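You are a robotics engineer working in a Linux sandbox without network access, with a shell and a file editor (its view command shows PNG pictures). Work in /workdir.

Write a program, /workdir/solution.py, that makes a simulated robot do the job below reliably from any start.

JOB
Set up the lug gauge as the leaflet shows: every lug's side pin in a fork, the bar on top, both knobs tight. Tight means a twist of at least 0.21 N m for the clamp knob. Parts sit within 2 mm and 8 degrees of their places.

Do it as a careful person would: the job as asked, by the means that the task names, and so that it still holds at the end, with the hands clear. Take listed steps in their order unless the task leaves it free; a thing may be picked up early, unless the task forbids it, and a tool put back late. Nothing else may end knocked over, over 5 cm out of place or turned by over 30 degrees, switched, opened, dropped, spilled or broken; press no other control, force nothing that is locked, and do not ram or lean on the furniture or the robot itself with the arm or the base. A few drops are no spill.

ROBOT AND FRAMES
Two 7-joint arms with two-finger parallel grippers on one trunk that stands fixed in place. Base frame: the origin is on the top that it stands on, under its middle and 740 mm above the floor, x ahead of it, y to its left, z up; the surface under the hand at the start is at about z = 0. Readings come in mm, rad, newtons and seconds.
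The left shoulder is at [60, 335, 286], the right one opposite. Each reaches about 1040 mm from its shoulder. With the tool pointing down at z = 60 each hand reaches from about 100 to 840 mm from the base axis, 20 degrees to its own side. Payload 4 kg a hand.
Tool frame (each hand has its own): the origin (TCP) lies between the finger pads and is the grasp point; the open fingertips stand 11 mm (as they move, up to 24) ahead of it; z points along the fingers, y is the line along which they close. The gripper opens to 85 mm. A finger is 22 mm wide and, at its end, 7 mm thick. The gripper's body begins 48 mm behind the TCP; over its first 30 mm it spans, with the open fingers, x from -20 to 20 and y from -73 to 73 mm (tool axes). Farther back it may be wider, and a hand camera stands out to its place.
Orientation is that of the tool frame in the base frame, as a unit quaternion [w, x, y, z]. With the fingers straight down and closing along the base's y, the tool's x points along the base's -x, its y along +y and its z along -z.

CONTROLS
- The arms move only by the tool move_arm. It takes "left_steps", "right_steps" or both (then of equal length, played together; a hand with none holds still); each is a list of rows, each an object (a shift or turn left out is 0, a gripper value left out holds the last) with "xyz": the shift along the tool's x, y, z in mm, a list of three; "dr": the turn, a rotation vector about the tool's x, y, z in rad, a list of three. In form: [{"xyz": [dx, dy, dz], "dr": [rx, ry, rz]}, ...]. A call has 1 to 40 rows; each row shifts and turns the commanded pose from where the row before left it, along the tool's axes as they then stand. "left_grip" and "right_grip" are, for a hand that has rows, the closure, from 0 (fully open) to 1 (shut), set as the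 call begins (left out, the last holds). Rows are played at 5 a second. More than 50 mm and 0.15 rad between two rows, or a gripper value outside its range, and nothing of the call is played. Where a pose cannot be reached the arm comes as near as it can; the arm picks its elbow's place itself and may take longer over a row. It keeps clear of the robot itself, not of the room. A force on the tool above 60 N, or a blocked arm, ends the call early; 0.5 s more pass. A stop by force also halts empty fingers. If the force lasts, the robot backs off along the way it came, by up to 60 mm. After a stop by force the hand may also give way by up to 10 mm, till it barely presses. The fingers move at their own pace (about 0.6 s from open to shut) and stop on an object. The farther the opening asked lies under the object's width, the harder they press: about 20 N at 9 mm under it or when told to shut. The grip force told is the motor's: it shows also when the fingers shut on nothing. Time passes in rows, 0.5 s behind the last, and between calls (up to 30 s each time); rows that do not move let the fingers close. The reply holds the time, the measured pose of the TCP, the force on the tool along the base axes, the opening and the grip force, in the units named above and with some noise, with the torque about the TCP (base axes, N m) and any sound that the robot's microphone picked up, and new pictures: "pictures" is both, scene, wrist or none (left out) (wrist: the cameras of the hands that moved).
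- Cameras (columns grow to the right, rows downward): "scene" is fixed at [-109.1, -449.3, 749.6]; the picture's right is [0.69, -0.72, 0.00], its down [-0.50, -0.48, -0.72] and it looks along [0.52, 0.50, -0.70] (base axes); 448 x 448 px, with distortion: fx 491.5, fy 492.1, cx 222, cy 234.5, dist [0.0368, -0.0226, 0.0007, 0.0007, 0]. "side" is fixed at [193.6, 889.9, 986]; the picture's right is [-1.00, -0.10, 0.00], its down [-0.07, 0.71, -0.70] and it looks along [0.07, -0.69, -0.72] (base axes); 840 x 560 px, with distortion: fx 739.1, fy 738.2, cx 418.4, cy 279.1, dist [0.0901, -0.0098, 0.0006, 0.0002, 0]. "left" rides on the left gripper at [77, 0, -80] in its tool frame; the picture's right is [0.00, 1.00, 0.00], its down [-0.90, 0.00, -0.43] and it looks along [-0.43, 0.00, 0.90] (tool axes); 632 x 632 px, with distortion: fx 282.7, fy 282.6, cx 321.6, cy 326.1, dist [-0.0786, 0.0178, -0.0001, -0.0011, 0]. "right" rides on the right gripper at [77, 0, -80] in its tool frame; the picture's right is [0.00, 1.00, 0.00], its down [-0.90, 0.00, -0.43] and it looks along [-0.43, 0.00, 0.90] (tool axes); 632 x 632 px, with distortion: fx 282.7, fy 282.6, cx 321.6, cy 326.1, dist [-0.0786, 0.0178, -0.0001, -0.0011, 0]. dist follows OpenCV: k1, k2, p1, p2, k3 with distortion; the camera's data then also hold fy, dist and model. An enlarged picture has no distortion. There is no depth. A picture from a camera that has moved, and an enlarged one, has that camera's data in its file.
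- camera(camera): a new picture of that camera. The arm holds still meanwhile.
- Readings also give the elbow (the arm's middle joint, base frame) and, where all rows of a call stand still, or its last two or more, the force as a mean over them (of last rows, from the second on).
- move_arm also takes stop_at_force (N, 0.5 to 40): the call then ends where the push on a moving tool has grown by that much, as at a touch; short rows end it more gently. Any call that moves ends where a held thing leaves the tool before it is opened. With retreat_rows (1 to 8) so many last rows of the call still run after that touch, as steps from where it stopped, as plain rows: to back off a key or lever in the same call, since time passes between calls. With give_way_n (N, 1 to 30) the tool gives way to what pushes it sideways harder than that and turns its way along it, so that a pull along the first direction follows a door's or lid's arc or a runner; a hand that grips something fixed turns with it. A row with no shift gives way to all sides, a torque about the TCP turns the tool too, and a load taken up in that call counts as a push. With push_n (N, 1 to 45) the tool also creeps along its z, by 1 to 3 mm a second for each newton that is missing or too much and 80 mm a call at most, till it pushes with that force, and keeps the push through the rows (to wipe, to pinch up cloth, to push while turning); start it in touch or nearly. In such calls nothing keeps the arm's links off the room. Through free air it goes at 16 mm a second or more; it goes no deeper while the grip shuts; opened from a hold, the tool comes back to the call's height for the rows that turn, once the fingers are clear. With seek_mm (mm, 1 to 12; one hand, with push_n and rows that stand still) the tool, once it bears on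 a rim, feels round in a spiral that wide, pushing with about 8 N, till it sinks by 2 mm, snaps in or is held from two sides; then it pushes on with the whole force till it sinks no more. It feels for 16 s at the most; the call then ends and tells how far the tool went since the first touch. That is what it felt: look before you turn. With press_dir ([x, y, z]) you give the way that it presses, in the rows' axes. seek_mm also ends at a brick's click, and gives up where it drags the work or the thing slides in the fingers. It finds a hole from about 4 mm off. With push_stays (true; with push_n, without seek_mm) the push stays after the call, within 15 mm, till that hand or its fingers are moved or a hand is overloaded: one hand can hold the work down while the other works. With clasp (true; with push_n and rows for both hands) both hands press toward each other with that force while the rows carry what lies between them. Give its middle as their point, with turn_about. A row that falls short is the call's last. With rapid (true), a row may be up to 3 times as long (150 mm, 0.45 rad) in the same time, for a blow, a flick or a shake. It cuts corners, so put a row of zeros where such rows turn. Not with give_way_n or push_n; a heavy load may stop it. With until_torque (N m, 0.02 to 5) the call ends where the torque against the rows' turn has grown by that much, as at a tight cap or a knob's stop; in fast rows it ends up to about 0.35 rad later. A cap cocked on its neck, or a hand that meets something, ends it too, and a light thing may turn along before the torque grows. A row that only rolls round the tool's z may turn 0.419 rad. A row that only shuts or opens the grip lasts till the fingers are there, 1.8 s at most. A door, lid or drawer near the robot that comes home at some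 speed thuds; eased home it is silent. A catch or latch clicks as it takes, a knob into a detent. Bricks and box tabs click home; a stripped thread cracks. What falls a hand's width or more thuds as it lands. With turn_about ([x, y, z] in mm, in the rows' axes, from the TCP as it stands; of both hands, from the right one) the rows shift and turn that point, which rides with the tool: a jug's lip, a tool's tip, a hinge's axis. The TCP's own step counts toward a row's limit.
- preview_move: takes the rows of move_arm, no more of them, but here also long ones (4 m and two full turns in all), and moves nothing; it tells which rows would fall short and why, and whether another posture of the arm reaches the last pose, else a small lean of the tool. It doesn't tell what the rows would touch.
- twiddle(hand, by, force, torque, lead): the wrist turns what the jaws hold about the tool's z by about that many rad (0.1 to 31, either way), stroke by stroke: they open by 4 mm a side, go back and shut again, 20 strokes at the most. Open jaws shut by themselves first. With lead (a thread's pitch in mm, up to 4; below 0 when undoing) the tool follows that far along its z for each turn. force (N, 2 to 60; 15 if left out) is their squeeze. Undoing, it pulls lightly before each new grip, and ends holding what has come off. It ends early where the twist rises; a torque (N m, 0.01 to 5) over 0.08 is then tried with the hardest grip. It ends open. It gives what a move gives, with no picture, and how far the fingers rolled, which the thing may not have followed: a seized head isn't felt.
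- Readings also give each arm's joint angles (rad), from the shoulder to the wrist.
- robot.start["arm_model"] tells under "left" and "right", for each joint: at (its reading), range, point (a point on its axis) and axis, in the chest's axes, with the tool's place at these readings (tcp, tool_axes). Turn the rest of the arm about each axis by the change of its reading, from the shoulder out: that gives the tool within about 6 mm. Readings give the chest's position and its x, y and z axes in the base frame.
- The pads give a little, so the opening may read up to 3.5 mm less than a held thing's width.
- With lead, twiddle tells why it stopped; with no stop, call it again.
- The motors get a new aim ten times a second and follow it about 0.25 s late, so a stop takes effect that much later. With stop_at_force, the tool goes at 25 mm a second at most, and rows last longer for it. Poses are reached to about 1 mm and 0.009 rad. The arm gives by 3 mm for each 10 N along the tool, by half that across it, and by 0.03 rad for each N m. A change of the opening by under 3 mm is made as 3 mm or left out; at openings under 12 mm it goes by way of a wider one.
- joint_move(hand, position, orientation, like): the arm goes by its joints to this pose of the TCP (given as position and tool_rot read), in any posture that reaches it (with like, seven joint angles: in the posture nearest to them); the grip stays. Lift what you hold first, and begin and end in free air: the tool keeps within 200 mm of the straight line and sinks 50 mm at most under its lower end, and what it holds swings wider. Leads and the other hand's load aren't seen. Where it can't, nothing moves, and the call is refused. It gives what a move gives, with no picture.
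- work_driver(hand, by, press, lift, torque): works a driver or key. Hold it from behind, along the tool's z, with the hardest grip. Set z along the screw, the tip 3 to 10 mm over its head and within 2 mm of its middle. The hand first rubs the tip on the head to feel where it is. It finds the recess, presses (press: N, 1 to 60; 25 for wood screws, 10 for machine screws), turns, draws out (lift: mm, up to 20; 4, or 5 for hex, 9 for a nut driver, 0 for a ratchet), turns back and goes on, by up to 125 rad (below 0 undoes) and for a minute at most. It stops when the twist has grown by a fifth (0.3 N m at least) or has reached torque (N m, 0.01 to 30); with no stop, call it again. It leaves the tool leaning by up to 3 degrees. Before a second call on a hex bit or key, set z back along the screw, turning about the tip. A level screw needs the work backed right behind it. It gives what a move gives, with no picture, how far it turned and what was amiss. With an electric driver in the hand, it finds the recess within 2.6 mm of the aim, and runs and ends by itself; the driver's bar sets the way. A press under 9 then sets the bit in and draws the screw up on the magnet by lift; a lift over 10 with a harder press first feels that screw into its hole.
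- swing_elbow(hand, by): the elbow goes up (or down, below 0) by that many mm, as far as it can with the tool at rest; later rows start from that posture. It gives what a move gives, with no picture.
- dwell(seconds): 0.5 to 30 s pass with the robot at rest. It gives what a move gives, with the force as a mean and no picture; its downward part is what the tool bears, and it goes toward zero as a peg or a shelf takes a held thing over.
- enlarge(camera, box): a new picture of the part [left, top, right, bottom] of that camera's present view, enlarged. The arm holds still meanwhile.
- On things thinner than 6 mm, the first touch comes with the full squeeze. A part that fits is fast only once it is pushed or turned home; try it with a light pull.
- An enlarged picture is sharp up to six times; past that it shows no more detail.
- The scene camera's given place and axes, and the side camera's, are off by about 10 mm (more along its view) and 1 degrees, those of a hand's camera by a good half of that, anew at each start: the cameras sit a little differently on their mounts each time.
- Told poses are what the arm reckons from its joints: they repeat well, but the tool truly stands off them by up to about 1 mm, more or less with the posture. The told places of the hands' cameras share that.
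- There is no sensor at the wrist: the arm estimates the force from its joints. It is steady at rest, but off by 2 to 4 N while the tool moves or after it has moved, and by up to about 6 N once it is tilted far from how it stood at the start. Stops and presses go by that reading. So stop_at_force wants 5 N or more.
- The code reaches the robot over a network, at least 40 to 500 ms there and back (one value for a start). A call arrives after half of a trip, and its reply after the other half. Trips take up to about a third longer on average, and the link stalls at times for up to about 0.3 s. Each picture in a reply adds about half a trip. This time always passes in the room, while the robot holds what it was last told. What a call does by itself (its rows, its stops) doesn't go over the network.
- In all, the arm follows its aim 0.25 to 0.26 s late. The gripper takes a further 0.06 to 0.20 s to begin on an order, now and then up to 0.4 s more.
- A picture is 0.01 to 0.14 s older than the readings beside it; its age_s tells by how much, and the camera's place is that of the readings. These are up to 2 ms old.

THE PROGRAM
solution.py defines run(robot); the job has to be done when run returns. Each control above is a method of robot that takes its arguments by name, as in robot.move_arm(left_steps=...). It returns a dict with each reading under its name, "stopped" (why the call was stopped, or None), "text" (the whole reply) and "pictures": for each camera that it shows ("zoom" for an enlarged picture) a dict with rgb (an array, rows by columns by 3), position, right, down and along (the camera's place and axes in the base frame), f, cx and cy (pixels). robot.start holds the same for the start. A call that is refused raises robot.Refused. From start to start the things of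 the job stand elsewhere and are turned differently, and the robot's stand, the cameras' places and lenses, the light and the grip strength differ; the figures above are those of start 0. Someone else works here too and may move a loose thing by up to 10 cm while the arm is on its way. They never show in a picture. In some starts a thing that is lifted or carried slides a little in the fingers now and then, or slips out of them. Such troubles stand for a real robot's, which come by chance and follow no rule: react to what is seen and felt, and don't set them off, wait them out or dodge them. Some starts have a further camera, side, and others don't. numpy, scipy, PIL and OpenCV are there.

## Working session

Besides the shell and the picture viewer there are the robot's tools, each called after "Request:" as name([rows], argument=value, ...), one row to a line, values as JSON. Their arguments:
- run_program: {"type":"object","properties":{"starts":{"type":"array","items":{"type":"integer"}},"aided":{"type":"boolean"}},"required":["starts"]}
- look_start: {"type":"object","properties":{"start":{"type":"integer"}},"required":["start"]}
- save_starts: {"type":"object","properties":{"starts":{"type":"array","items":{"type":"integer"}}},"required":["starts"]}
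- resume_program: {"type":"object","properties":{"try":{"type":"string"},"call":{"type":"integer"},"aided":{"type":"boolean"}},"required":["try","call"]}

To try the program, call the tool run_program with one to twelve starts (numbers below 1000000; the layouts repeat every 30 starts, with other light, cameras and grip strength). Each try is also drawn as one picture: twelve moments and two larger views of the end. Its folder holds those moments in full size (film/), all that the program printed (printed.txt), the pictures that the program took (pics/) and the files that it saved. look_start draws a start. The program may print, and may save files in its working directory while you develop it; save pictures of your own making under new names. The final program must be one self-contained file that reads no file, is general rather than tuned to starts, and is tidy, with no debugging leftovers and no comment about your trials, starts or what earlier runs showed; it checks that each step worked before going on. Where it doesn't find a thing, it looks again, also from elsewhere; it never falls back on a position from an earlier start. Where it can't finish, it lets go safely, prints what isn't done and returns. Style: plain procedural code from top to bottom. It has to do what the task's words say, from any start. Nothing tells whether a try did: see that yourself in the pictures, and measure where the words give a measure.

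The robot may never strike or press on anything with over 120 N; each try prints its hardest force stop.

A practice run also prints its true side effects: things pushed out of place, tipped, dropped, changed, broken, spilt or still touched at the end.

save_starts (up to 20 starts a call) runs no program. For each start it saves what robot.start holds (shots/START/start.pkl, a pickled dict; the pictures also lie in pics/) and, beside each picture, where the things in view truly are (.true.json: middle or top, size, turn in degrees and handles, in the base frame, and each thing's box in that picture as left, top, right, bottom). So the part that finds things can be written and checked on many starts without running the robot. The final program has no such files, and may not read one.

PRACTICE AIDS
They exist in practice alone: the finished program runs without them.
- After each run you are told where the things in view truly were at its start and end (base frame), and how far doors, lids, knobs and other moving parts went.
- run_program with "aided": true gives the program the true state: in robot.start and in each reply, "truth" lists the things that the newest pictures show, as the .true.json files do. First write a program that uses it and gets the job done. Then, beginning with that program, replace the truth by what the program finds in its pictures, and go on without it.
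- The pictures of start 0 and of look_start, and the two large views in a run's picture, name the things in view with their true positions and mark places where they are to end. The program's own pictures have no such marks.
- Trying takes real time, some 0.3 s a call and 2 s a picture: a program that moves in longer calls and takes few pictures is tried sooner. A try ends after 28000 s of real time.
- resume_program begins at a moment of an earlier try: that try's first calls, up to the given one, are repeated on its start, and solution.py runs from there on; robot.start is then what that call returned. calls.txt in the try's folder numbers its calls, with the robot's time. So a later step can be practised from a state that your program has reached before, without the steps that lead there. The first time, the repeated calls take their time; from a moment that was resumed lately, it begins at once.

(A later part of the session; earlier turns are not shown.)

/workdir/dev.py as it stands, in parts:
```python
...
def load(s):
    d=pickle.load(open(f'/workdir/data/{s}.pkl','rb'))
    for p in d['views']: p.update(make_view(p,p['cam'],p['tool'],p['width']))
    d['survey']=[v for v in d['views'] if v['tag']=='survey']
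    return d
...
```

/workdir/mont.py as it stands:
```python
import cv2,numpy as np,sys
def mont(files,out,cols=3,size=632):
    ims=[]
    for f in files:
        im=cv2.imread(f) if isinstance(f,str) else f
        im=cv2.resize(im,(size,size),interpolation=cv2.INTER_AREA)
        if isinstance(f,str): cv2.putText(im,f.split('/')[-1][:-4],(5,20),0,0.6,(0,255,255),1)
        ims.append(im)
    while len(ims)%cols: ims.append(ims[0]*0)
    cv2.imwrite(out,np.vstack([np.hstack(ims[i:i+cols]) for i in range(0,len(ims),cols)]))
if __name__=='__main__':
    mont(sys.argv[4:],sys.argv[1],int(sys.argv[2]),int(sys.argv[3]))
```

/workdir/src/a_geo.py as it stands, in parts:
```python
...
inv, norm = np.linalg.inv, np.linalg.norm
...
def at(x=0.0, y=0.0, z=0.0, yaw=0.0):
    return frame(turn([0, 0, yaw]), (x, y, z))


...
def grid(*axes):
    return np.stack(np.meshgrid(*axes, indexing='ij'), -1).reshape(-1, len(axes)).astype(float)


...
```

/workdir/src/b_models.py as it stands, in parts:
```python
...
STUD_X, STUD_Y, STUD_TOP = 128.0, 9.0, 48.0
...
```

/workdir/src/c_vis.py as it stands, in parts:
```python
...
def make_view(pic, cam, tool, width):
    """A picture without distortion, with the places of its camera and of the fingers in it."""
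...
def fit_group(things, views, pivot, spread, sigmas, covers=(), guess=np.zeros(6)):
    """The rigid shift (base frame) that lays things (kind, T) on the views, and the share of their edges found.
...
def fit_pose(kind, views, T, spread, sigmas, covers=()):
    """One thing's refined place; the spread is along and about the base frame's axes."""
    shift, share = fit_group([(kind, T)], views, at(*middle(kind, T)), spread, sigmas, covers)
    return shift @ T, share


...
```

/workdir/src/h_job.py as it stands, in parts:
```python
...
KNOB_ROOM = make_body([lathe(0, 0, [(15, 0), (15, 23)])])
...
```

View /workdir/pics/a.png

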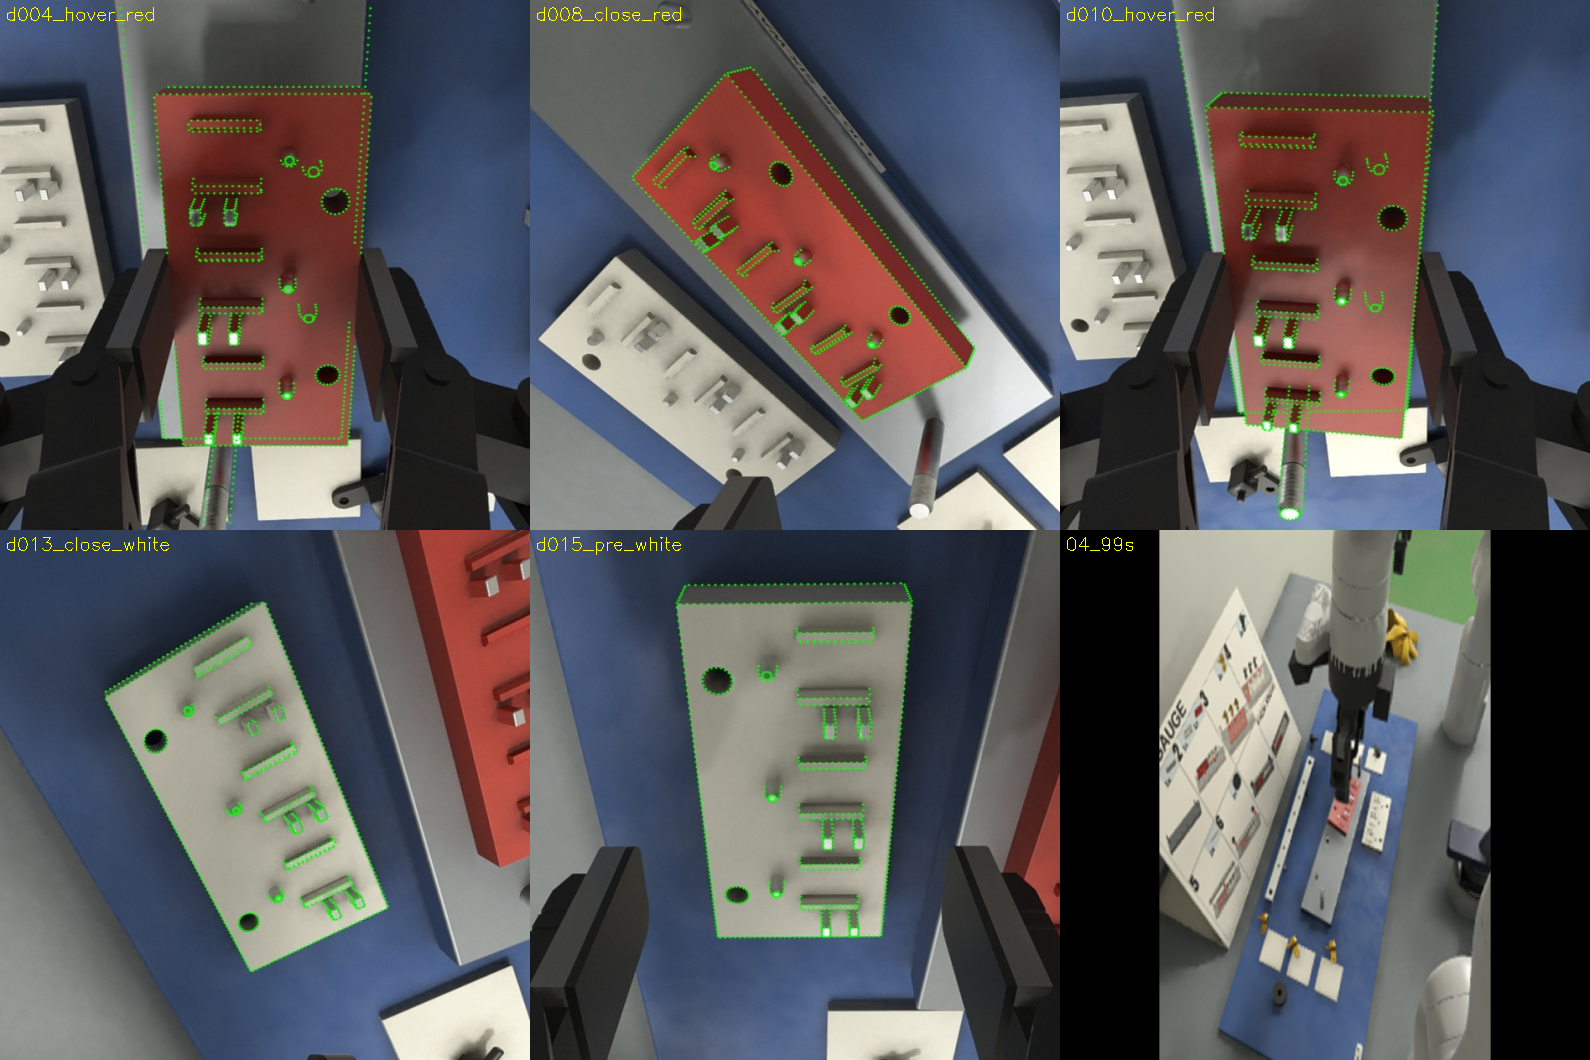

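```bash
cd /workdir && grep "survey black\|shares black\|close black\|TROUBLE" runs/018_start21/log.txt | cut -c1-150 | head -32; grep -h "^pregrasp" runs/018_*/log.txt | awk '{print $NF}' | sort -n | uniq -c | awk '{printf "%s:%s ",$2,$1}'; echo;  grep -h "^seated" runs/018_*/log.txt | awk '{print $NF}' | sort -n | uniq -c | awk '{printf "%s:%s ",$2,$1}'; echo; grep -h "^twiddle" runs/018_start5/log.txt | cut -c1-190; grep -h "^rise" runs/018_start5/log.txt | cut -c1-100
```

```text
  shares black [0.54, 0.52, 0.38, 0.34, 0.34, 0.34]
survey black [[260, -113, 19], [258, 69, 19], [201, -168, 21], [292, -455, 6], [419, -156, 19]]
close black right [ 264.3 -122.3   11.5   89.7    0.2] 0.7
close black right [251.3  78.1  11.6 -81.8   0.4] 0.65
close black right [ 185.8 -173.    44.   107.9  136.3] 0.23
close black right [ 291.2 -460.    13.5 -163.2   90.6] 0.2
close black right [ 416.2 -163.2   16.7   83.    90. ] 0.51
close black right [ 416.2 -163.3   16.3   83.1   89.3] 0.56
close black right [ 416.2 -163.1   16.7   83.1   89.7] 0.53
close black right [ 416.1 -163.1   16.7   82.7   89.5] 0.56
close black right [ 416.2 -163.2   17.1   82.9   89.8] 0.49
TROUBLE no grasp fits the black part 394.9
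  shares black [0.6, 0.59, 0.49, 0.47, 0.41, 0.41]
survey black [[531, -89, 13], [525, -121, 27], [262, -451, 18], [336, 1, 27], [349, 13, 21]]
close black right [531.7 -74.2  27.8 -95.1  97.2] 0.36
close black right [ 525.6 -126.2   25.4   98.1   78.8] 0.39
close black right [ 257.2 -445.     6.6  -98.5   91.4] 0.28
close black right [343.7  11.8  35.8 177.6 148.4] 0.33
TROUBLE no black part was found 490.9
  shares black [0.5, 0.48, 0.37, 0.35, 0.34, 0.33]
survey black [[419, -154, 19], [432, 128, -1], [262, -450, 28], [435, 115, 54], [353, -288, 6]]
close black right [ 416.1 -163.2   16.7   82.9   90. ] 0.54
close black right [ 416.4 -163.4   16.6   83.1   89.6] 0.57
close black right [ 416.1 -163.2   16.2   82.9   89.3] 0.57
close black right [ 416.3 -163.2   17.1   83.    89.5] 0.52
close black right [ 416.2 -163.1   16.5   82.9   89.4] 0.58
TROUBLE no grasp fits the black part 639.0
  shares black [0.57, 0.54, 0.41, 0.39, 0.39, 0.36]
survey black [[339, -30, 27], [339, 6, 25], [262, -450, 16], [345, -13, 22], [309, 1, 55]]
close black right [344.1 -23.4  36.3 169.5 148.8] 0.35
close black right [343.2  11.   35.6 174.5 147.9] 0.37
close black right [ 249.6 -441.6   12.8 -130.1   95.4] 0.22
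0.05:1 0.06:1 0.08:1 0.09:1 0.65:2 0.66:2 0.67:10 0.68:10 0.69:9 0.7:8 0.71:9 0.72:9 0.73:7 0.74:3 0.75:1 0.76:1 0.77:1 0.78:1 0.82:1 0.84:1 0.85:2 
0.59:2 0.6:3 0.61:3 0.62:6 0.63:12 0.64:5 0.65:5 0.66:5 0.67:8 0.68:2 0.69:7 0.7:7 0.71:6 0.72:5 0.73:2 0.82:2 0.84:1 0.86:1 
twiddle 16 0.15 [ 1.09 -0.27  2.71] ['time_s: 530.5', 'fingers rolled: 16.005', 'strokes: 6']
twiddle 16 0.15 [ 0.2  -0.56  3.06] ['time_s: 606.4', 'fingers rolled: 16.005', 'strokes: 6']
twiddle 6.8 0.15 [ 0.96 -0.94  0.89] ['time_s: 644.8', 'fingers rolled: 6.754', 'strokes: 3']
twiddle 16 0.15 [ 0.43 -0.75  2.  ] ['time_s: 725.9', 'fingers rolled: 16.005', 'strokes: 6']
twiddle 10.8 0.15 [-0.12 -0.63  2.39] ['time_s: 785.2', 'fingers rolled: 10.786', 'strokes: 5']
twiddle 3.6 0.15 [ 0.26 -1.04  0.56] ['time_s: 806.4', 'fingers rolled: 3.613', 'strokes: 2']
twiddle 2.6 0.15 [ 0.39 -1.11  0.27] ['time_s: 839.2', 'fingers rolled: 2.635', 'strokes: 2']
twiddle 2.8 0.15 [-0.06 -0.82  0.1 ] ['time_s: 860.7', 'fingers rolled: 0.035', 'strokes: 2', 'stopped: the twist at the wrist rose to the torque asked for']
twiddle 8 0.34 [ 0.43 -0.95  0.5 ] ['time_s: 913.6', 'fingers rolled: 7.54', 'strokes: 5', 'stopped: the twist at the wrist rose to the torque asked for']
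twiddle 8 0.34 [ 0.14 -0.29 -0.55] ['time_s: 933.3', 'fingers rolled: 0.017', 'strokes: 2', 'stopped: the twist at the wrist rose to the torque asked for']
twiddle 8 0.34 [ 0.48 -0.64 -0.63] ['time_s: 953.1', 'fingers rolled: 0.297', 'strokes: 2', 'stopped: the twist at the wrist rose to the torque asked for']
rise right [0.19 0.18 8.41] 0.61 base [-1.19 -0.33 -0.56] 0.47 428.1
rise left [0.03 0.05 8.58] 0.7 base [-0.78 -0.06 -1.95] 0.46 460.6
rise left [-0.05  0.04  8.57] 0.69 base [ 0.06  0.1  -1.93] 0.48 462.4
rise left [-0.03  0.06  5.32] 0.65 base [-0.11 -0.1  -1.64] 0.47 539.3
rise left [-0.11  0.06  2.15] 0.65 base [-0.07 -0.07 -1.85] 0.5 615.1
rise left [-0.04 -0.05  1.03] 0.63 base [ 1.22  0.01 -0.75] 0.43 653.3
rise left [-0.31 -0.02  8.36] 0.6 base [-0.55 -0.23 -1.28] 0.28 658.6
rise left [-0.28 -0.04  2.94] 0.58 base [ 0.75 -0.28  1.57] 0.31 735.0
rise left [-0.3  -0.04  1.52] 0.58 base [-0.19  0.09  0.94] 0.39 788.6
rise left [-0.31 -0.04  1.32] 0.59 base [-0.03 -0.07  0.21] 0.39 823.9
rise left [-0.33  0.01  1.36] 0.59 base [-0.35 -0.02 -0.65] 0.4 846.3
rise left [-0.31 -0.04  1.06] 0.59 base [-0.09  0.07 -0.04] 0.39 863.0
rise left [-0.08  0.07  1.11] 0.68 base [-0.55  0.45 -1.73] 0.5 917.3
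rise left [-0.25  0.    1.03] 0.64 base [ 0.5  -0.34 -1.25] 0.4 936.4
rise left [-0.17 -0.04  1.28] 0.5 base [1.45 0.04 0.12] 0.39 954.8
rise left [-0.08  0.06  1.06] 0.67 base [-1.95  0.48 -1.73] 0.54 958.2
```

```bash
cd /workdir && cat >> dev.py <<'E'
def loadv(f):
    p=pickle.load(open(f,'rb')); p['rgb']=cv2.imdecode(p['png'],1)
    return make_view(p,p['cam'],p['tool'],p['width']),p['things']
E
cat > t14.py <<'E'
exec(open('/workdir/dev.py').read())
def one(run):
    out=[]
    for f in sorted(glob.glob(f'runs/{run}/d*rise*.pkl')):
        v,th=loadv(f); K,B=th[0][1],th[1][1]
        x=np.sign((inv(B)@K)[0,3])*STUD_X; seat=B@at(x,0,10)
        cov=[(KNOB_ROOM,seat,0.5)]
        sh,g=max((fit_group([('bar',B)],[v],seat,[2,2,0.7,0.002,0.002,0.02],[1.0,0.6,0.4,0.25,0.15],cov,[dx,dy,0,0,0,0]) for dx,dy in grid((-1.5,1.5),(-2,0,2))),key=lambda f:f[1])
        seat=sh@seat
        T,q=max((fit_pose('knob',[v],seat@at(z=z,yaw=a),[0.1,0.1,2,0.005,0.005,0.2],[0.8,0.5,0.3,0.2,0.15]) for z,a in grid((0,2.5,5,7.5),(0,0.17,0.35))),key=lambda f:f[1])
        out.append(f"{'+' if x>0 else '-'}{(inv(seat)@T)[2,3]:.2f}({(inv(B)@K)[2,3]-10:.1f},{g:.2f})")
    return run+' '+' '.join(out)
with Pool(2) as p: print(*p.map(one,['016_start3','018_start2','018_start4','018_start5','018_start7']),sep='\n')
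E
python t14.py; for s in 2 4 7; do grep -h "^twiddle" runs/018_start$s/log.txt | sed -E "s/twiddle ([0-9.]+) ([0-9.]+).*rolled: ([0-9.]+)'(.*stopped)?.*/\3\4/; s/, 'strokes.*stopped/T/" | tr '\n' ' '; echo; done
```

```text
016_start3 -7.14(7.4,0.70) -7.24(7.8,0.63) -2.35(2.5,0.68) -2.34(3.0,0.63) -0.18(0.4,0.69) -0.24(0.8,0.63) +7.36(7.7,0.67) +7.98(7.8,0.65) +2.12(2.3,0.68) +2.67(2.4,0.66) +0.29(0.4,0.69) +0.76(0.3,0.65) +0.25(0.4,0.69) +0.33(0.2,0.67) --0.18(0.5,0.65) -0.52(0.5,0.68)
018_start2 -8.66(8.8,0.73) +8.32(8.5,0.73) +8.26(8.3,0.74) +5.23(5.4,0.73) +2.27(2.4,0.71) +0.98(0.8,0.73) -6.62(9.1,0.49) -2.71(2.9,0.79) -1.34(1.5,0.79) -1.15(1.3,0.79) -1.39(1.8,0.72) -0.94(0.8,0.78) +1.13(1.0,0.72) -1.12(1.1,0.76) -0.44(0.4,0.80) +1.13(1.0,0.73)
018_start4 -7.79(7.9,0.78) +7.41(7.9,0.62) +7.34(7.8,0.61) +4.11(4.5,0.63) +0.85(1.2,0.68) +0.45(0.9,0.63) -7.56(7.7,0.74) -4.47(4.5,0.71) -1.23(1.3,0.73) -0.83(0.9,0.71) -0.81(0.9,0.72) +0.51(0.9,0.61) -0.09(0.2,0.73) -0.07(0.1,0.73) +-0.32(0.2,0.64)
018_start5 -8.34(8.4,0.72) +8.32(8.6,0.70) +8.35(8.6,0.69) +5.08(5.3,0.70) +1.94(2.1,0.69) +0.80(1.0,0.74) -6.50(8.4,0.50) -2.23(2.9,0.76) -1.02(1.5,0.74) -0.94(1.3,0.73) -1.02(1.4,0.69) -0.79(1.1,0.73) +0.94(1.1,0.70) -0.89(1.0,0.67) -0.50(1.3,0.78) +0.87(1.1,0.71)
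018_start7 -7.63(7.7,0.78) +7.91(7.8,0.75) +7.96(7.9,0.73) +4.85(4.8,0.76) +1.80(1.7,0.75) +0.92(0.7,0.73) -7.69(7.7,0.81) -4.46(4.5,0.76) -1.25(1.3,0.78) -0.80(0.8,0.77) -0.81(0.9,0.77) +1.02(1.0,0.75) -0.21(0.3,0.77) -0.21(0.2,0.79) +0.33(0.4,0.76)
15.359 15.359 7.871 16.005 10.699 3.386 2.269 0.489T 4.189T 0.017T 0.035T 
16.005 16.005 2.164 16.005 16.005 2.409 3.875T 3.595T 0.384T 
15.359 15.359 4.573 16.005 16.005 2.409 3.718T 2.705T 0.035T 
```

```bash
cd /workdir && wc -l src/*.py && cat src/a_geo.py src/b_models.py
```

```text
  109 src/a_geo.py
  112 src/b_models.py
  234 src/c_vis.py
   82 src/d_find.py
  181 src/e_arm.py
  123 src/f_survey.py
  151 src/g_plan.py
  345 src/h_job.py
   45 src/z_dev.py
 1382 total
from functools import lru_cache

import cv2
import numpy as np
from scipy.spatial import ConvexHull
from scipy.spatial.transform import Rotation

inv, norm = np.linalg.inv, np.linalg.norm


# ---------------------------------------------------------------- frames

def frame(R=np.eye(3), p=(0, 0, 0)):
    T = np.eye(4)
    T[:3, :3], T[:3, 3] = R, p
    return T


def turn(v):
    return Rotation.from_rotvec(v).as_matrix()


def rotvec(R):
    return Rotation.from_matrix(R[:3, :3]).as_rotvec()


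def at(x=0.0, y=0.0, z=0.0, yaw=0.0):
    return frame(turn([0, 0, yaw]), (x, y, z))


def step_of(v):
    return frame(turn(v[3:6]), v[:3])


def put(T, P):
    return np.asarray(P, float) @ T[:3, :3].T + T[:3, 3]


def bearing(v):
    return np.arctan2(v[1], v[0])


def wrap(a):
    return (a + np.pi) % (2 * np.pi) - np.pi


def tilt_of(T):
    return np.arccos(np.clip(T[2, 2], -1, 1))


def grid(*axes):
    return np.stack(np.meshgrid(*axes, indexing='ij'), -1).reshape(-1, len(axes)).astype(float)


# ---------------------------------------------------------------- shapes

def box(x0, x1, y0, y1, z0, z1):
    return grid((x0, x1), (y0, y1), (z0, z1))


def lathe(x, y, profile, sides=16):
    a = np.arange(sides) * 2 * np.pi / sides
    return np.vstack([np.c_[x + r * np.cos(a), y + r * np.sin(a), np.full(sides, z)] for r, z in profile])


def make_body(solids):
    """A union of convex solids, each given by its corners."""
    planes = [np.unique(ConvexHull(s).equations.round(5), axis=0) for s in solids]
    corners = np.vstack(solids)
    mid = (corners.min(0) + corners.max(0)) / 2
    return {'solids': solids, 'planes': np.vstack(planes), 'first': np.cumsum([0] + [len(p) for p in planes[:-1]]),
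            'corners': corners, 'mid': mid, 'radius': norm(corners - mid, axis=1).max()}


def gap_to(body, P):
    """About how far each point lies outside the body."""
    d = P @ body['planes'][:, :3].T + body['planes'][:, 3]
    return np.maximum.reduceat(d, body['first'], axis=1).min(axis=1)


def hidden(body, P, eye, margin=-0.08):
    """Which of the points the body hides from the eye (all in the body's frame)."""
    s = P @ body['planes'][:, :3].T + body['planes'][:, 3] - margin
    d = (eye - P) @ body['planes'][:, :3].T + 1e-9
    enter = np.maximum.reduceat(np.where(d < 0, -s / d, 0), body['first'], axis=1)
    leave = np.minimum.reduceat(np.where(d > 0, -s / d, 1), body['first'], axis=1)
    return (np.maximum(enter, 0) < leave).any(axis=1)


def make_model(solids, holes=(), spacing=1.0):
    """A body with points along its edges; holes are rims (x, y, z, radius, 1 on top or -1 below)."""
    model, rows = make_body(solids), []
    for corners in solids:
        hull = ConvexHull(corners)
        for i, near in enumerate(hull.neighbors):
            for c, j in enumerate(near):
                n1, n2 = hull.equations[i, :3], hull.equations[j, :3]
                if j > i and n1 @ n2 < 0.9999:
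                    a, b = corners[np.delete(hull.simplices[i], c)]
                    n = max(1, round(norm(b - a) / spacing))
                    rows += [np.r_[a + (b - a) * (m + 0.5) / n, (b - a) / norm(b - a), n1, n2] for m in range(n)]
    for x, y, z, r, side in holes:
        for a in np.linspace(0, 2 * np.pi, max(16, round(9 * r / spacing)), endpoint=False):
            rows.append([x + r * np.cos(a), y + r * np.sin(a), z, -np.sin(a), np.cos(a), 0, 0, 0, side, 0, 0, side])
    P, T, N1, N2 = np.split(np.array(rows), 4, axis=1)
    free = (gap_to(model, P + 0.15 * N1 - 0.05 * N2) > 0) & (gap_to(model, P + 0.15 * N2 - 0.05 * N1) > 0)
    bend = (N1 * N2).sum(1)
    model.update(P=P[free], T=T[free], N1=N1[free], N2=N2[free], sharp=((bend < 0.75) | (bend > 0.9999))[free])
    return model


# ---------------------------------------------------------------- the kit's parts and the gripper (mm)

STUD_X, STUD_Y, STUD_TOP = 128.0, 9.0, 48.0
NESTS = np.array([-38.0, -5.0, 28.0])
BLOCK_SIDE = {'red': -1, 'white': 1}
LUG_SIDE = {'gold': -1, 'black': 1}


def board_model():
    """Origin in the middle of the top; y points away from the label."""
    pads = [box(x - 24, x + 24, y - 24, y + 24, 0, 4) for x in (-200, 200) for y in (-49.2, 12.8, 74.8)]
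    rests = [box(x - 3, x + 3, 97, 127, 0, 8) for x in (-75, 75)]
    return make_model([box(-329.3, 329.3, -139.3, 139.3, -10, 0)] + pads + rests, spacing=5)


def base_model():
    """Origin in the middle of the top; the dowels stand toward -y."""
    dowels = [lathe(x, -20, [(3, 0), (3, 5.2), (1.6, 8.9)], 12) for x in (-81, -29, 21, 89)]
    studs = [lathe(x, STUD_Y, [(4, 0), (4, STUD_TOP - 2), (3.1, STUD_TOP)]) for x in (-STUD_X, STUD_X)]
    return make_model([box(-144.4, 144.4, -35.5, 35.5, -16, 0)] + dowels + studs, spacing=2)


def block_model(side):
    """Origin in the middle of the bottom; three nests, each with a peg, two rails and a fork."""
    solids = [box(-52, 52, -24.5, 24.5, 0, 12)]
    rail = ((5.8, 12), (8.65, 12), (5.8, 13.75), (6.87, 15.13), (8.65, 15.13))
    prong = grid((2.72, 5.08), (12, 19.5))
    for x in side * NESTS:
        solids.append(lathe(x, -6, [(2, 12), (2, 15.7), (1, 17.57)], 12))
        for k in (-1, 1):
            solids.append(np.array([[x + k * a, y, z] for y in (0.5, 16.55) for a, z in rail]))
            solids.append(np.array([[x + side * a, 11.5 + k * y, z] for a in (11.1, 14.9) for y, z in prong]))
    return make_model(solids, [(k * (30 + 4 * side), -17.5, 12, 3.32, 1) for k in (-1, 1)], 1.5)


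def lug_model(side):
    """Origin under the middle of the cube; the tongue points along x, the side pin along side * y."""
    def side_pin(profile):
        return lathe(0, 6.63, profile, 12)[:, [0, 2, 1]] * [1, side, 1]
    tongue = np.vstack([box(0, 1, -5.5, 5.5, 0, 2.4), lathe(17.55, 0, [(5.5, 0), (5.5, 2.4)])])
    solids = [box(-5, 5, -5.5, 5.5, 0, 11.2), tongue, lathe(0, 0, [(1.8, 11), (1.8, 15.4), (1.3, 15.9)], 12),
              side_pin([(1.95, 4), (1.95, 14.7), (1.45, 15.2)]), side_pin([(2.6, 4), (2.6, 8)])]
    return make_model(solids, [(17.55, 0, 2.4, 2.32, 1), (17.55, 0, 0, 2.32, -1)], 0.7)


def bar_model():
    """Origin in the middle of the bottom."""
    holes = [(k * STUD_X, 0, 10, 4.16, 1) for k in (-1, 1)]
    holes += [(k * (55 + x), 0, 10, 2.5, 1) for k in (-1, 1) for x in NESTS]
    return make_model([box(-140, 140, -9, 9, 0, 10)], holes, 2)


def knob_model():
    """Origin under the hub; twelve flats."""
    solids = [lathe(0, 0, [(14.9, 5), (14.9, 15)], 12), lathe(0, 0, [(8, 0), (8, 5)], 12)]
    return make_model(solids, [(0, 0, 15, 4.36, 1), (0, 0, 0, 4.36, -1)], 0.8)


def tip_z(width):
    """How far the fingertips stand ahead of the TCP at this opening."""
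    return np.sqrt(57.15 ** 2 - (width / 2 - 5.5) ** 2) - 32.85


def pad_corners(side):
    """A finger's pad, with the origin at the tip of its inner face."""
    rim = [(6.1 + 4.9 * np.cos(a), 4.9 * np.sin(a) - 4.9) for a in np.linspace(0, np.pi / 2, 5)] + [(11, -37.5)]
    return np.array([[k * x, side * y, z] for x, z in rim for k in (-1, 1) for y in (0, 6.6)])


def finger_solids(width):
    """Both fingers in the tool frame: pads, the ribs behind them and the links above."""
    solids = []
    for side in (-1, 1):
        rib = np.vstack([box(-8, 8, 6, 7, -38, -6), box(-8, 8, 6, 14, -38, -16)])
        link = np.vstack([box(-14, 14, -1, 20, -50, -36), box(-19, 19, -1, 32, -72, -55)])
        solids += [s + [0, side * width / 2, tip_z(width)]
                   for s in (pad_corners(side), rib * [1, side, 1], link * [1, side, 1])]
    return solids


MODELS = {'board': board_model(), 'base': base_model(), 'bar': bar_model(), 'knob': knob_model(),
          **{kind: block_model(side) for kind, side in BLOCK_SIDE.items()},
          **{kind: lug_model(side) for kind, side in LUG_SIDE.items()}}
PADS = {side: make_model([pad_corners(side)], spacing=0.5) for side in (-1, 1)}
KNOB_HOLE = make_body([lathe(0, 0, [(4.1, -0.1), (4.1, 0.1)])])
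BOARD_SLAB, BOARD_PADS = make_body(MODELS['board']['solids'][:1]), make_body(MODELS['board']['solids'][1:])


def middle(kind, T):
    return put(T, MODELS[kind]['mid'])


def leaflet():
    """The leaflet's steps in order: each part's kind and its seat in the base's frame."""
    blocks = {kind: at(55 * side, -2.5, 0) for kind, side in BLOCK_SIDE.items()}
    steps = list(blocks.items())
    for block, lug in (('red', 'gold'), ('white', 'black')):
        steps += [(lug, blocks[block] @ at(LUG_SIDE[lug] * x, 11.53, 12, -np.pi / 2)) for x in NESTS]
    return steps + [('bar', at(0, STUD_Y, 23.2))] + [('knob', at(x, STUD_Y, 33.2)) for x in (-STUD_X, STUD_X)]


STEPS = leaflet()


def steps_left(job):
    return [step for step in STEPS if not any(step[0] == kind and np.allclose(step[1], seat) for kind, seat in job['placed'])]


def missing(job, kind):
    return sum(k == kind for k, _ in steps_left(job))
```

```bash
cd /workdir && cat src/c_vis.py src/d_find.py
```

```text
# ---------------------------------------------------------------- laying models on pictures

def tone_of(kind, img):
    """A grey picture in which this kind of thing is brighter than what it lies on."""
    red, green, blue = np.moveaxis(2 * np.log(img), 2, 0)
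    if kind == 'board':
        return blue - red
    if kind in ('base', 'bar'):
        return red - blue
    if kind == 'red':
        return np.maximum(red - green, 0.45)
    if kind == 'gold':
        return np.maximum(green - blue, 0.35)
    if kind == 'white':
        return red
    return -np.maximum(np.maximum(red, green), blue + 0.5 * (blue - red))


def make_view(pic, cam, tool, width):
    """A picture without distortion, with the places of its camera and of the fingers in it."""
    img = cv2.GaussianBlur(np.sqrt(pic['rgb'].astype(np.float32) + 4) * 16, (0, 0), 0.8)
    noise = np.median(norm(img[:, 2:] - img[:, :-2], axis=2))
    return {'img': img, 'f': pic['f'], 'c': np.array([pic['cx'], pic['cy']]), 'size': np.array(img.shape[1::-1]),
            'grain': max(3.0, 2.5 * noise), 'cam': cam, 'tool': tool, 'width': width,
            'rgb': pic['rgb'],  # DBG
            'covers': [(make_body(finger_solids(width)), tool, 0.7)]}


def pixels(view, C):
    """Picture places of points given in the camera's frame."""
    return C[:, :2] / np.maximum(C[:, 2:], 1.0) * view['f'] + view['c']


def seen_edges(model, view, T, covers):
    """Indices of the edge points that show with the model at T in the camera's frame."""
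    eye = inv(T)[:3, 3]
    ray = eye - model['P']
    ray /= norm(ray, axis=1)[:, None]
    f1, f2 = (ray * model['N1']).sum(1), (ray * model['N2']).sum(1)
    u = pixels(view, put(T, model['P']))
    ok = (f1 * f2 < 0) | (model['sharp'] & (f1 > 0) & (f2 > 0))
    ok &= (np.abs((ray * model['T']).sum(1)) < 0.95) & (u > 4).all(1) & (u < view['size'] - 5).all(1)
    i = np.flatnonzero(ok)
    i = i[~hidden(model, model['P'][i], eye)]
    for body, place, margin in covers:
        back = inv(place) @ view['cam']
        i = i[~hidden(body, put(back @ T, model['P'][i]), back[:3, 3], margin)]
    return i


def edge_profiles(model, view, T, i, reach):
    """Where and how strong the picture's edges are across each edge point, within reach (mm) either way."""
    C = put(T, model['P'][i])
    u = pixels(view, C)
    t = pixels(view, put(T, model['P'][i] + 0.1 * model['T'][i])) - u
    t /= norm(t, axis=1)[:, None]
    n = np.c_[-t[:, 1], t[:, 0]]
    scale = view['f'] / C[:, 2]
    half = int(np.clip(reach * scale.max() + 3, 5, 70))
    s = np.arange(-half, half + 1, dtype=float)
    line = 0
    for along in (-2, 0, 2):
        q = (u[:, None] + along * t[:, None] + s[None, :, None] * n[:, None]).astype(np.float32)
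        line = line + cv2.remap(view['img'], q[..., 0], q[..., 1], cv2.INTER_LINEAR, borderMode=cv2.BORDER_REPLICATE)
    g = norm(line[:, 2:] - line[:, :-2], axis=2) / 3
    left, mid, right = g[:, :-2], g[:, 1:-1], g[:, 2:]
    peak = (mid > left) & (mid >= right)
    place = s[2:-2] + np.where(peak, 0.5 * (left - right) / np.minimum(left - 2 * mid + right, -1e-6), 0)
    strength = np.where(peak, mid ** 2 / (mid ** 2 + view['grain'] ** 2) * (0.6 + 0.4 * mid / (mid + 25)), 0)
    return {'P': model['P'][i], 'u': u, 'n': n, 'scale': scale, 'place': place / scale[:, None], 'strength': strength}


def fit(terms, x, spread, sigmas):
    """Moves the numbers x till the models' edges lie on the pictures' edges.

    A term is (model, view, pose, covers), where pose(x) is the model's place in the camera's frame.
    Each number is held near zero with its spread; the sigmas (mm) are the stages from coarse to fine.
    Returns x and the share of the edges that were found.
    """
    x, hold = np.array(x, float), 1 / np.array(spread, float) ** 2
    nudge = np.minimum(np.array(spread) * 1e-2, 1e-3)
    found = [np.zeros(1)]
    for sigma in sigmas:
        sets = []
        for model, view, pose, covers in terms:
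            T = pose(x)
            i = seen_edges(model, view, T, covers)
            if len(i) > 8:
                prof = edge_profiles(model, view, T, i, 3 * sigma + 0.5)
                moved = [pixels(view, put(pose(x + e), prof['P'])) - prof['u'] for e in np.diag(nudge)]
                sets.append((prof, (np.array(moved) * prof['n']).sum(2).T / nudge / prof['scale'][:, None]))
        if not sets:
            return x, 0.0
        x0 = x.copy()
        for _ in range(5):
            H, g, found = np.diag(hold), -hold * x, []
            for prof, J in sets:
                blur = np.maximum(sigma, 0.7 / prof['scale'])
                off = prof['place'] - (J @ (x - x0))[:, None]
                w = prof['strength'] * np.exp(-0.5 * (off / blur[:, None]) ** 2)
                weight = 1 / (8 * blur ** 2 * (w.sum(1) + 0.25))
                H = H + J.T @ ((weight * w.sum(1))[:, None] * J)
                g = g + J.T @ (weight * (w * off).sum(1))
                found.append(w.max(1))
            x = x + 1.3 * np.linalg.solve(H, g)
    return x, float(np.concatenate(found).mean())


def fit_group(things, views, pivot, spread, sigmas, covers=(), guess=np.zeros(6)):
    """The rigid shift (base frame) that lays things (kind, T) on the views, and the share of their edges found.

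    The spread and the first guess are along and about the pivot's axes.
    """
    back, terms = inv(pivot), []
    for view in views:
        for kind, T in things:
            others = [(MODELS[k], place, 0.0) for k, place in things if place is not T]
            terms.append((MODELS[kind], view, lambda x, A=inv(view['cam']) @ pivot, B=back @ T: A @ step_of(x) @ B,
                          view['covers'] + list(covers) + others))
    x, share = fit(terms, guess, spread, sigmas)
    return pivot @ step_of(x) @ back, share


def fit_pose(kind, views, T, spread, sigmas, covers=()):
    """One thing's refined place; the spread is along and about the base frame's axes."""
    shift, share = fit_group([(kind, T)], views, at(*middle(kind, T)), spread, sigmas, covers)
    return shift @ T, share


def shadow(body, T, eye, centre, half, res):
    """The body's outline as the eye sees it on the level plane through centre, filled; res mm a pixel."""
    mask = np.zeros((2 * half + 1,) * 2, np.uint8)
    P = put(T, body['corners']) - eye
    flat = eye[:2] + P[:, :2] * (centre[2] - eye[2]) / np.minimum(P[:, 2:], -1)
    u = (((flat - centre[:2]) / res + half) * 8).astype(np.int32)
    for corners in np.split(u, np.cumsum([len(s) for s in body['solids']])[:-1]):
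        cv2.fillConvexPoly(mask, cv2.convexHull(corners), 1, shift=3)
    return mask.astype(np.float32)


def flux_map(view, kind, centre, half, res, covers):
    """A level map whose sum over a shape tells how much of its rim has the kind's tone on the inside."""
    a = np.arange(-half, half + 1) * res
    u = pixels(view, put(inv(view['cam']), centre + grid(a, a, [0])[:, [1, 0, 2]]))
    seen = ((u > 2) & (u < view['size'] - 3)).all(1).reshape(len(a), -1).astype(np.float32)
    for body, place, _ in view['covers'] + list(covers):
        seen *= 1 - cv2.dilate(shadow(body, place, view['cam'][:3, 3], centre, half, res), np.ones((5, 5)))
    tone = cv2.GaussianBlur(tone_of(kind, view['img']), (0, 0), 0.4 * res * view['f'] / norm(view['cam'][:3, 3] - centre))
    u = u.reshape(len(a), -1, 2).astype(np.float32)
    tone = cv2.remap(tone, u, None, cv2.INTER_LINEAR, borderMode=cv2.BORDER_REPLICATE)
    gy, gx = np.gradient(cv2.GaussianBlur(tone, (0, 0), 1.2))
    gain = seen / (cv2.dilate(np.hypot(gx, gy), np.ones((5, 5))) + 0.06)
    return -np.gradient(gx * gain, axis=1) - np.gradient(gy * gain, axis=0), seen


def search(kind, views, centre, reach, res, turns, rises, count, apart, covers=()):
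    """The best places (score, T) for the model's outline with its middle within reach (mm) of centre."""
    model = MODELS[kind]
    centre, n, m = np.array(centre, float), int(reach / res), int(1.25 * model['radius'] / res) + 2
    total = np.zeros((len(rises), len(turns), 2 * n + 1, 2 * n + 1), np.float32)
    shown = np.zeros_like(total)
    for view in views:
        eye = view['cam'][:3, 3]
        slides = np.round(np.outer(rises, centre[:2] - eye[:2]) / (eye[2] - centre[2]) / res).astype(int)
        spare = np.abs(slides).max()
        flux, seen = flux_map(view, kind, centre, n + m + spare, res, covers)
        if not seen.any():
            continue
        if reach > 80:
            eye = centre + [0, 0, eye[2] - centre[2]]
        for k, R in enumerate(turns):
            T = frame(R, centre - R @ model['mid'])
            mask = shadow(model, T, eye, centre, m, res)
            if kind == 'knob':
                mask += 2 * shadow(KNOB_HOLE, T @ at(z=15 * (R[:, 2] @ (eye - centre) > 0)), eye, centre, m, res)
            rim = np.hypot(*np.gradient(mask))
            rim_sum = rim.sum()
            score = cv2.matchTemplate(flux, mask / rim_sum, cv2.TM_CCORR)
            share = np.ones_like(score) if seen.all() else cv2.matchTemplate(seen, rim / rim_sum, cv2.TM_CCORR)
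            for j, (dx, dy) in enumerate(slides + spare):
                total[j, k] += score[dy:dy + 2 * n + 1, dx:dx + 2 * n + 1]
                shown[j, k] += share[dy:dy + 2 * n + 1, dx:dx + 2 * n + 1]
    total /= np.maximum(shown, 1.0) + 0.15
    best, rise, found = total.max(0), total.argmax(0), []
    a = np.arange(-n, n + 1) * res
    for _ in range(count):
        k, row, col = np.unravel_index(best.argmax(), best.shape)
        middle = centre + [a[col], a[row], rises[rise[k, row, col]]]
        found.append((float(best[k, row, col]), frame(turns[k], middle - turns[k] @ model['mid'])))
        alike = np.einsum('kij,ij->k', turns, turns[k]) >= 1 + 2 * np.cos(apart[1]) - 1e-6
        best[alike] = np.where(np.hypot(a - a[col], a[:, None] - a[row]) < apart[0], -9, best[alike])
    return found


def edge_maps(view, spread):
    """For six directions, how near (within spread pixels) each pixel lies to an edge that way."""
    gx, gy = np.gradient(view['img'], axis=(1, 0))
    maps = []
    for a in np.arange(6) * np.pi / 6:
        across = norm(gx * np.cos(a) + gy * np.sin(a), axis=2)
        along = norm(gy * np.cos(a) - gx * np.sin(a), axis=2)
        g = np.maximum(across - along, 0).astype(np.float32) ** 2
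        g = cv2.dilate(g / (g + view['grain'] ** 2), np.ones((int(spread) | 1,) * 2))
        maps.append(cv2.GaussianBlur(g, (0, 0), spread / 2))
    return np.pad(np.array(maps)[:, 1:-1, 1:-1], ((0, 0), (1, 1), (1, 1)))


def shift_scores(model, view, T, shifts):
    """How well the model's edges meet the picture's, for each of the shifts in the camera's frame."""
    i = seen_edges(model, view, T, ())
    if not len(i):
        return np.zeros(len(shifts))
    i = i[np.linspace(0, len(i) - 1, 60).astype(int)]
    C = put(T, model['P'][i])
    t = pixels(view, put(T, model['P'][i] + 0.1 * model['T'][i])) - pixels(view, C)
    way = np.round(np.arctan2(t[:, 0], -t[:, 1]) * 6 / np.pi).astype(int) % 6
    u = pixels(view, (C[None] + shifts[:, None]).reshape(-1, 3)).round().astype(int)
    u = np.clip(u, 0, view['size'] - 1).reshape(len(shifts), -1, 2)
    if 'edges' not in view:
        view['edges'] = edge_maps(view, 0.012 * view['f'])
    return view['edges'][way, u[..., 1], u[..., 0]].mean(1)


def orientations(yaw_step, yaw_span=360, tilts=(0,), tilt_step=20):
    """Rotations that cover these yaws and tilts (degrees)."""
    out = []
    for tilt in np.radians(tilts):
        ways = max(1, round(360 * np.sin(tilt) / tilt_step))
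        for way in np.arange(ways) * 2 * np.pi / ways:
            lean = turn([tilt * np.cos(way), tilt * np.sin(way), 0])
            out += [lean @ turn([0, 0, yaw]) for yaw in np.radians(np.arange(0, yaw_span, yaw_step))]
    return np.array(out)


# ---------------------------------------------------------------- finding things

def shows(view, point):
    u = pixels(view, put(inv(view['cam']), [point]))[0]
    return (u > 0).all() and (u < view['size']).all()


@lru_cache
def rests(kind):
    """The rotations in which a part can lie on a level surface, the upright one first."""
    model = MODELS[kind]
    cells = grid(*np.linspace(model['corners'].min(0), model['corners'].max(0), 24).T)
    centre, hull, downs = cells[gap_to(model, cells) < 0.01].mean(0), ConvexHull(model['corners']), [np.array([0, 0, -1])]
    for corners, plane in zip(hull.simplices, hull.equations):
        weights = np.linalg.lstsq((model['corners'][corners] - centre).T, plane[:3], rcond=None)[0]
        if weights.min() > -1e-3 and max(np.dot(downs, plane[:3])) < 0.95:
            downs.append(plane[:3])
    return [Rotation.align_vectors([[0, 0, -1]], [down])[0].as_matrix() for down in downs]


def locate(kind, views, centre, reach=12, tilts=(0,), finest=0.15, covers=()):
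    """The place of a thing whose middle is near centre, and the share of its edges that show there."""
    model = MODELS[kind]
    small = model['radius'] < 30
    res = 1.0 if small else 2.0
    if kind == 'knob':
        turns = orientations(15, 30, tilts, 12)
    elif small:
        turns = orientations(15, 360, tilts, 18)
    else:
        turns = orientations(5 if kind in BLOCK_SIDE else 2, 180, tilts, 10)
    guesses = [T for _, T in search(kind, views, centre, reach, res, turns, np.arange(-12, 13, 2 * res),
                                    1 + 2 * len(tilts), (3 * res, 0.3 if small else 0.1))]
    if kind in ('red', 'white', 'base'):
        guesses += [T @ at(yaw=np.pi) for T in guesses]
    spread = [3, 3, 3, 0.3, 0.3, 0.3]
    fits = [fit_pose(kind, views, T, spread, [res, 0.6 * res, max(finest, 0.4)], covers) for T in guesses]
    T = max(fits, key=lambda f: f[1])[0]
    return fit_pose(kind, views, T, spread, [max(finest, s) for s in (0.4, 0.25, 0.15)], covers)


def locate_tumbled(kind, views, centre):
    """Like locate, but by inner edges too, for a part that may lie on any of its sides."""
    model, guesses = MODELS[kind], []
    shifts = grid(np.arange(-15, 16, 1.5), np.arange(-15, 16, 1.5), np.arange(-10, 11, 2.5))
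    for rest in rests(kind):
        for R in orientations(12 if model['radius'] < 30 else 3) @ rest:
            T = frame(R, centre - R @ model['mid'])
            scores = sum(shift_scores(model, v, inv(v['cam']) @ T, shifts @ v['cam'][:3, :3]) for v in views)
            guesses.append((scores.max(), at(*shifts[scores.argmax()]) @ T))
    spread = [3, 3, 3, 0.3, 0.3, 0.3]
    guesses.sort(key=lambda g: -g[0])
    T, _ = max((fit_pose(kind, views, T, spread, [1.2, 0.8, 0.6, 0.4]) for _, T in guesses[:25]), key=lambda f: f[1])
    return fit_pose(kind, views, T, spread, [0.4, 0.25, 0.15])


def lug_colour(views, T):
    """Whether the lug at T is gold or black; their shapes differ only in the side pin's side."""
    P, tones = put(T, np.vstack([grid((-3, 0, 3), (-3, 0, 3), (3, 8)), grid((7, 10, 13), (-3, 0, 3), [1.2])])), []
    for view in views:
        col, row = np.clip(pixels(view, put(inv(view['cam']), P)), 0, view['size'] - 1).astype(int).T
        tones += list(tone_of('gold', view['img'])[row, col])
    return 'gold' if np.median(tones) > 0.55 else 'black'


def sight(kind, views, areas):
    """Likely places of a kind of thing, best first; an area is (centre, reach, how many to try, what covers it)."""
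    model, found = MODELS[kind], []
    small = model['radius'] < 30
    turns = orientations(360 if kind == 'knob' else 30) if small else orientations(10 if kind in BLOCK_SIDE else 2, 180)
    for centre, reach, count, covers in areas:
        for score, T in search(kind, views, centre, reach, 2 if small else 3, turns, [0], count,
                               (min(0.8 * model['radius'], 25), np.pi), covers):
            seeing = [v for v in views if shows(v, middle(kind, T))]
            if score > 0.12 and seeing:
                found.append(locate(kind, seeing, middle(kind, T), 8, (0, 15) if kind in BLOCK_SIDE else (0,), 0.5))
    found.sort(key=lambda f: -f[1])
    log('  shares', kind, [round(f[1], 2) for f in found[:6]])  # DBG
    places = [T for T, _ in found]
    return [T for k, T in enumerate(places) if all(norm(middle(kind, T) - middle(kind, U)) > 18 for U in places[:k])]
```

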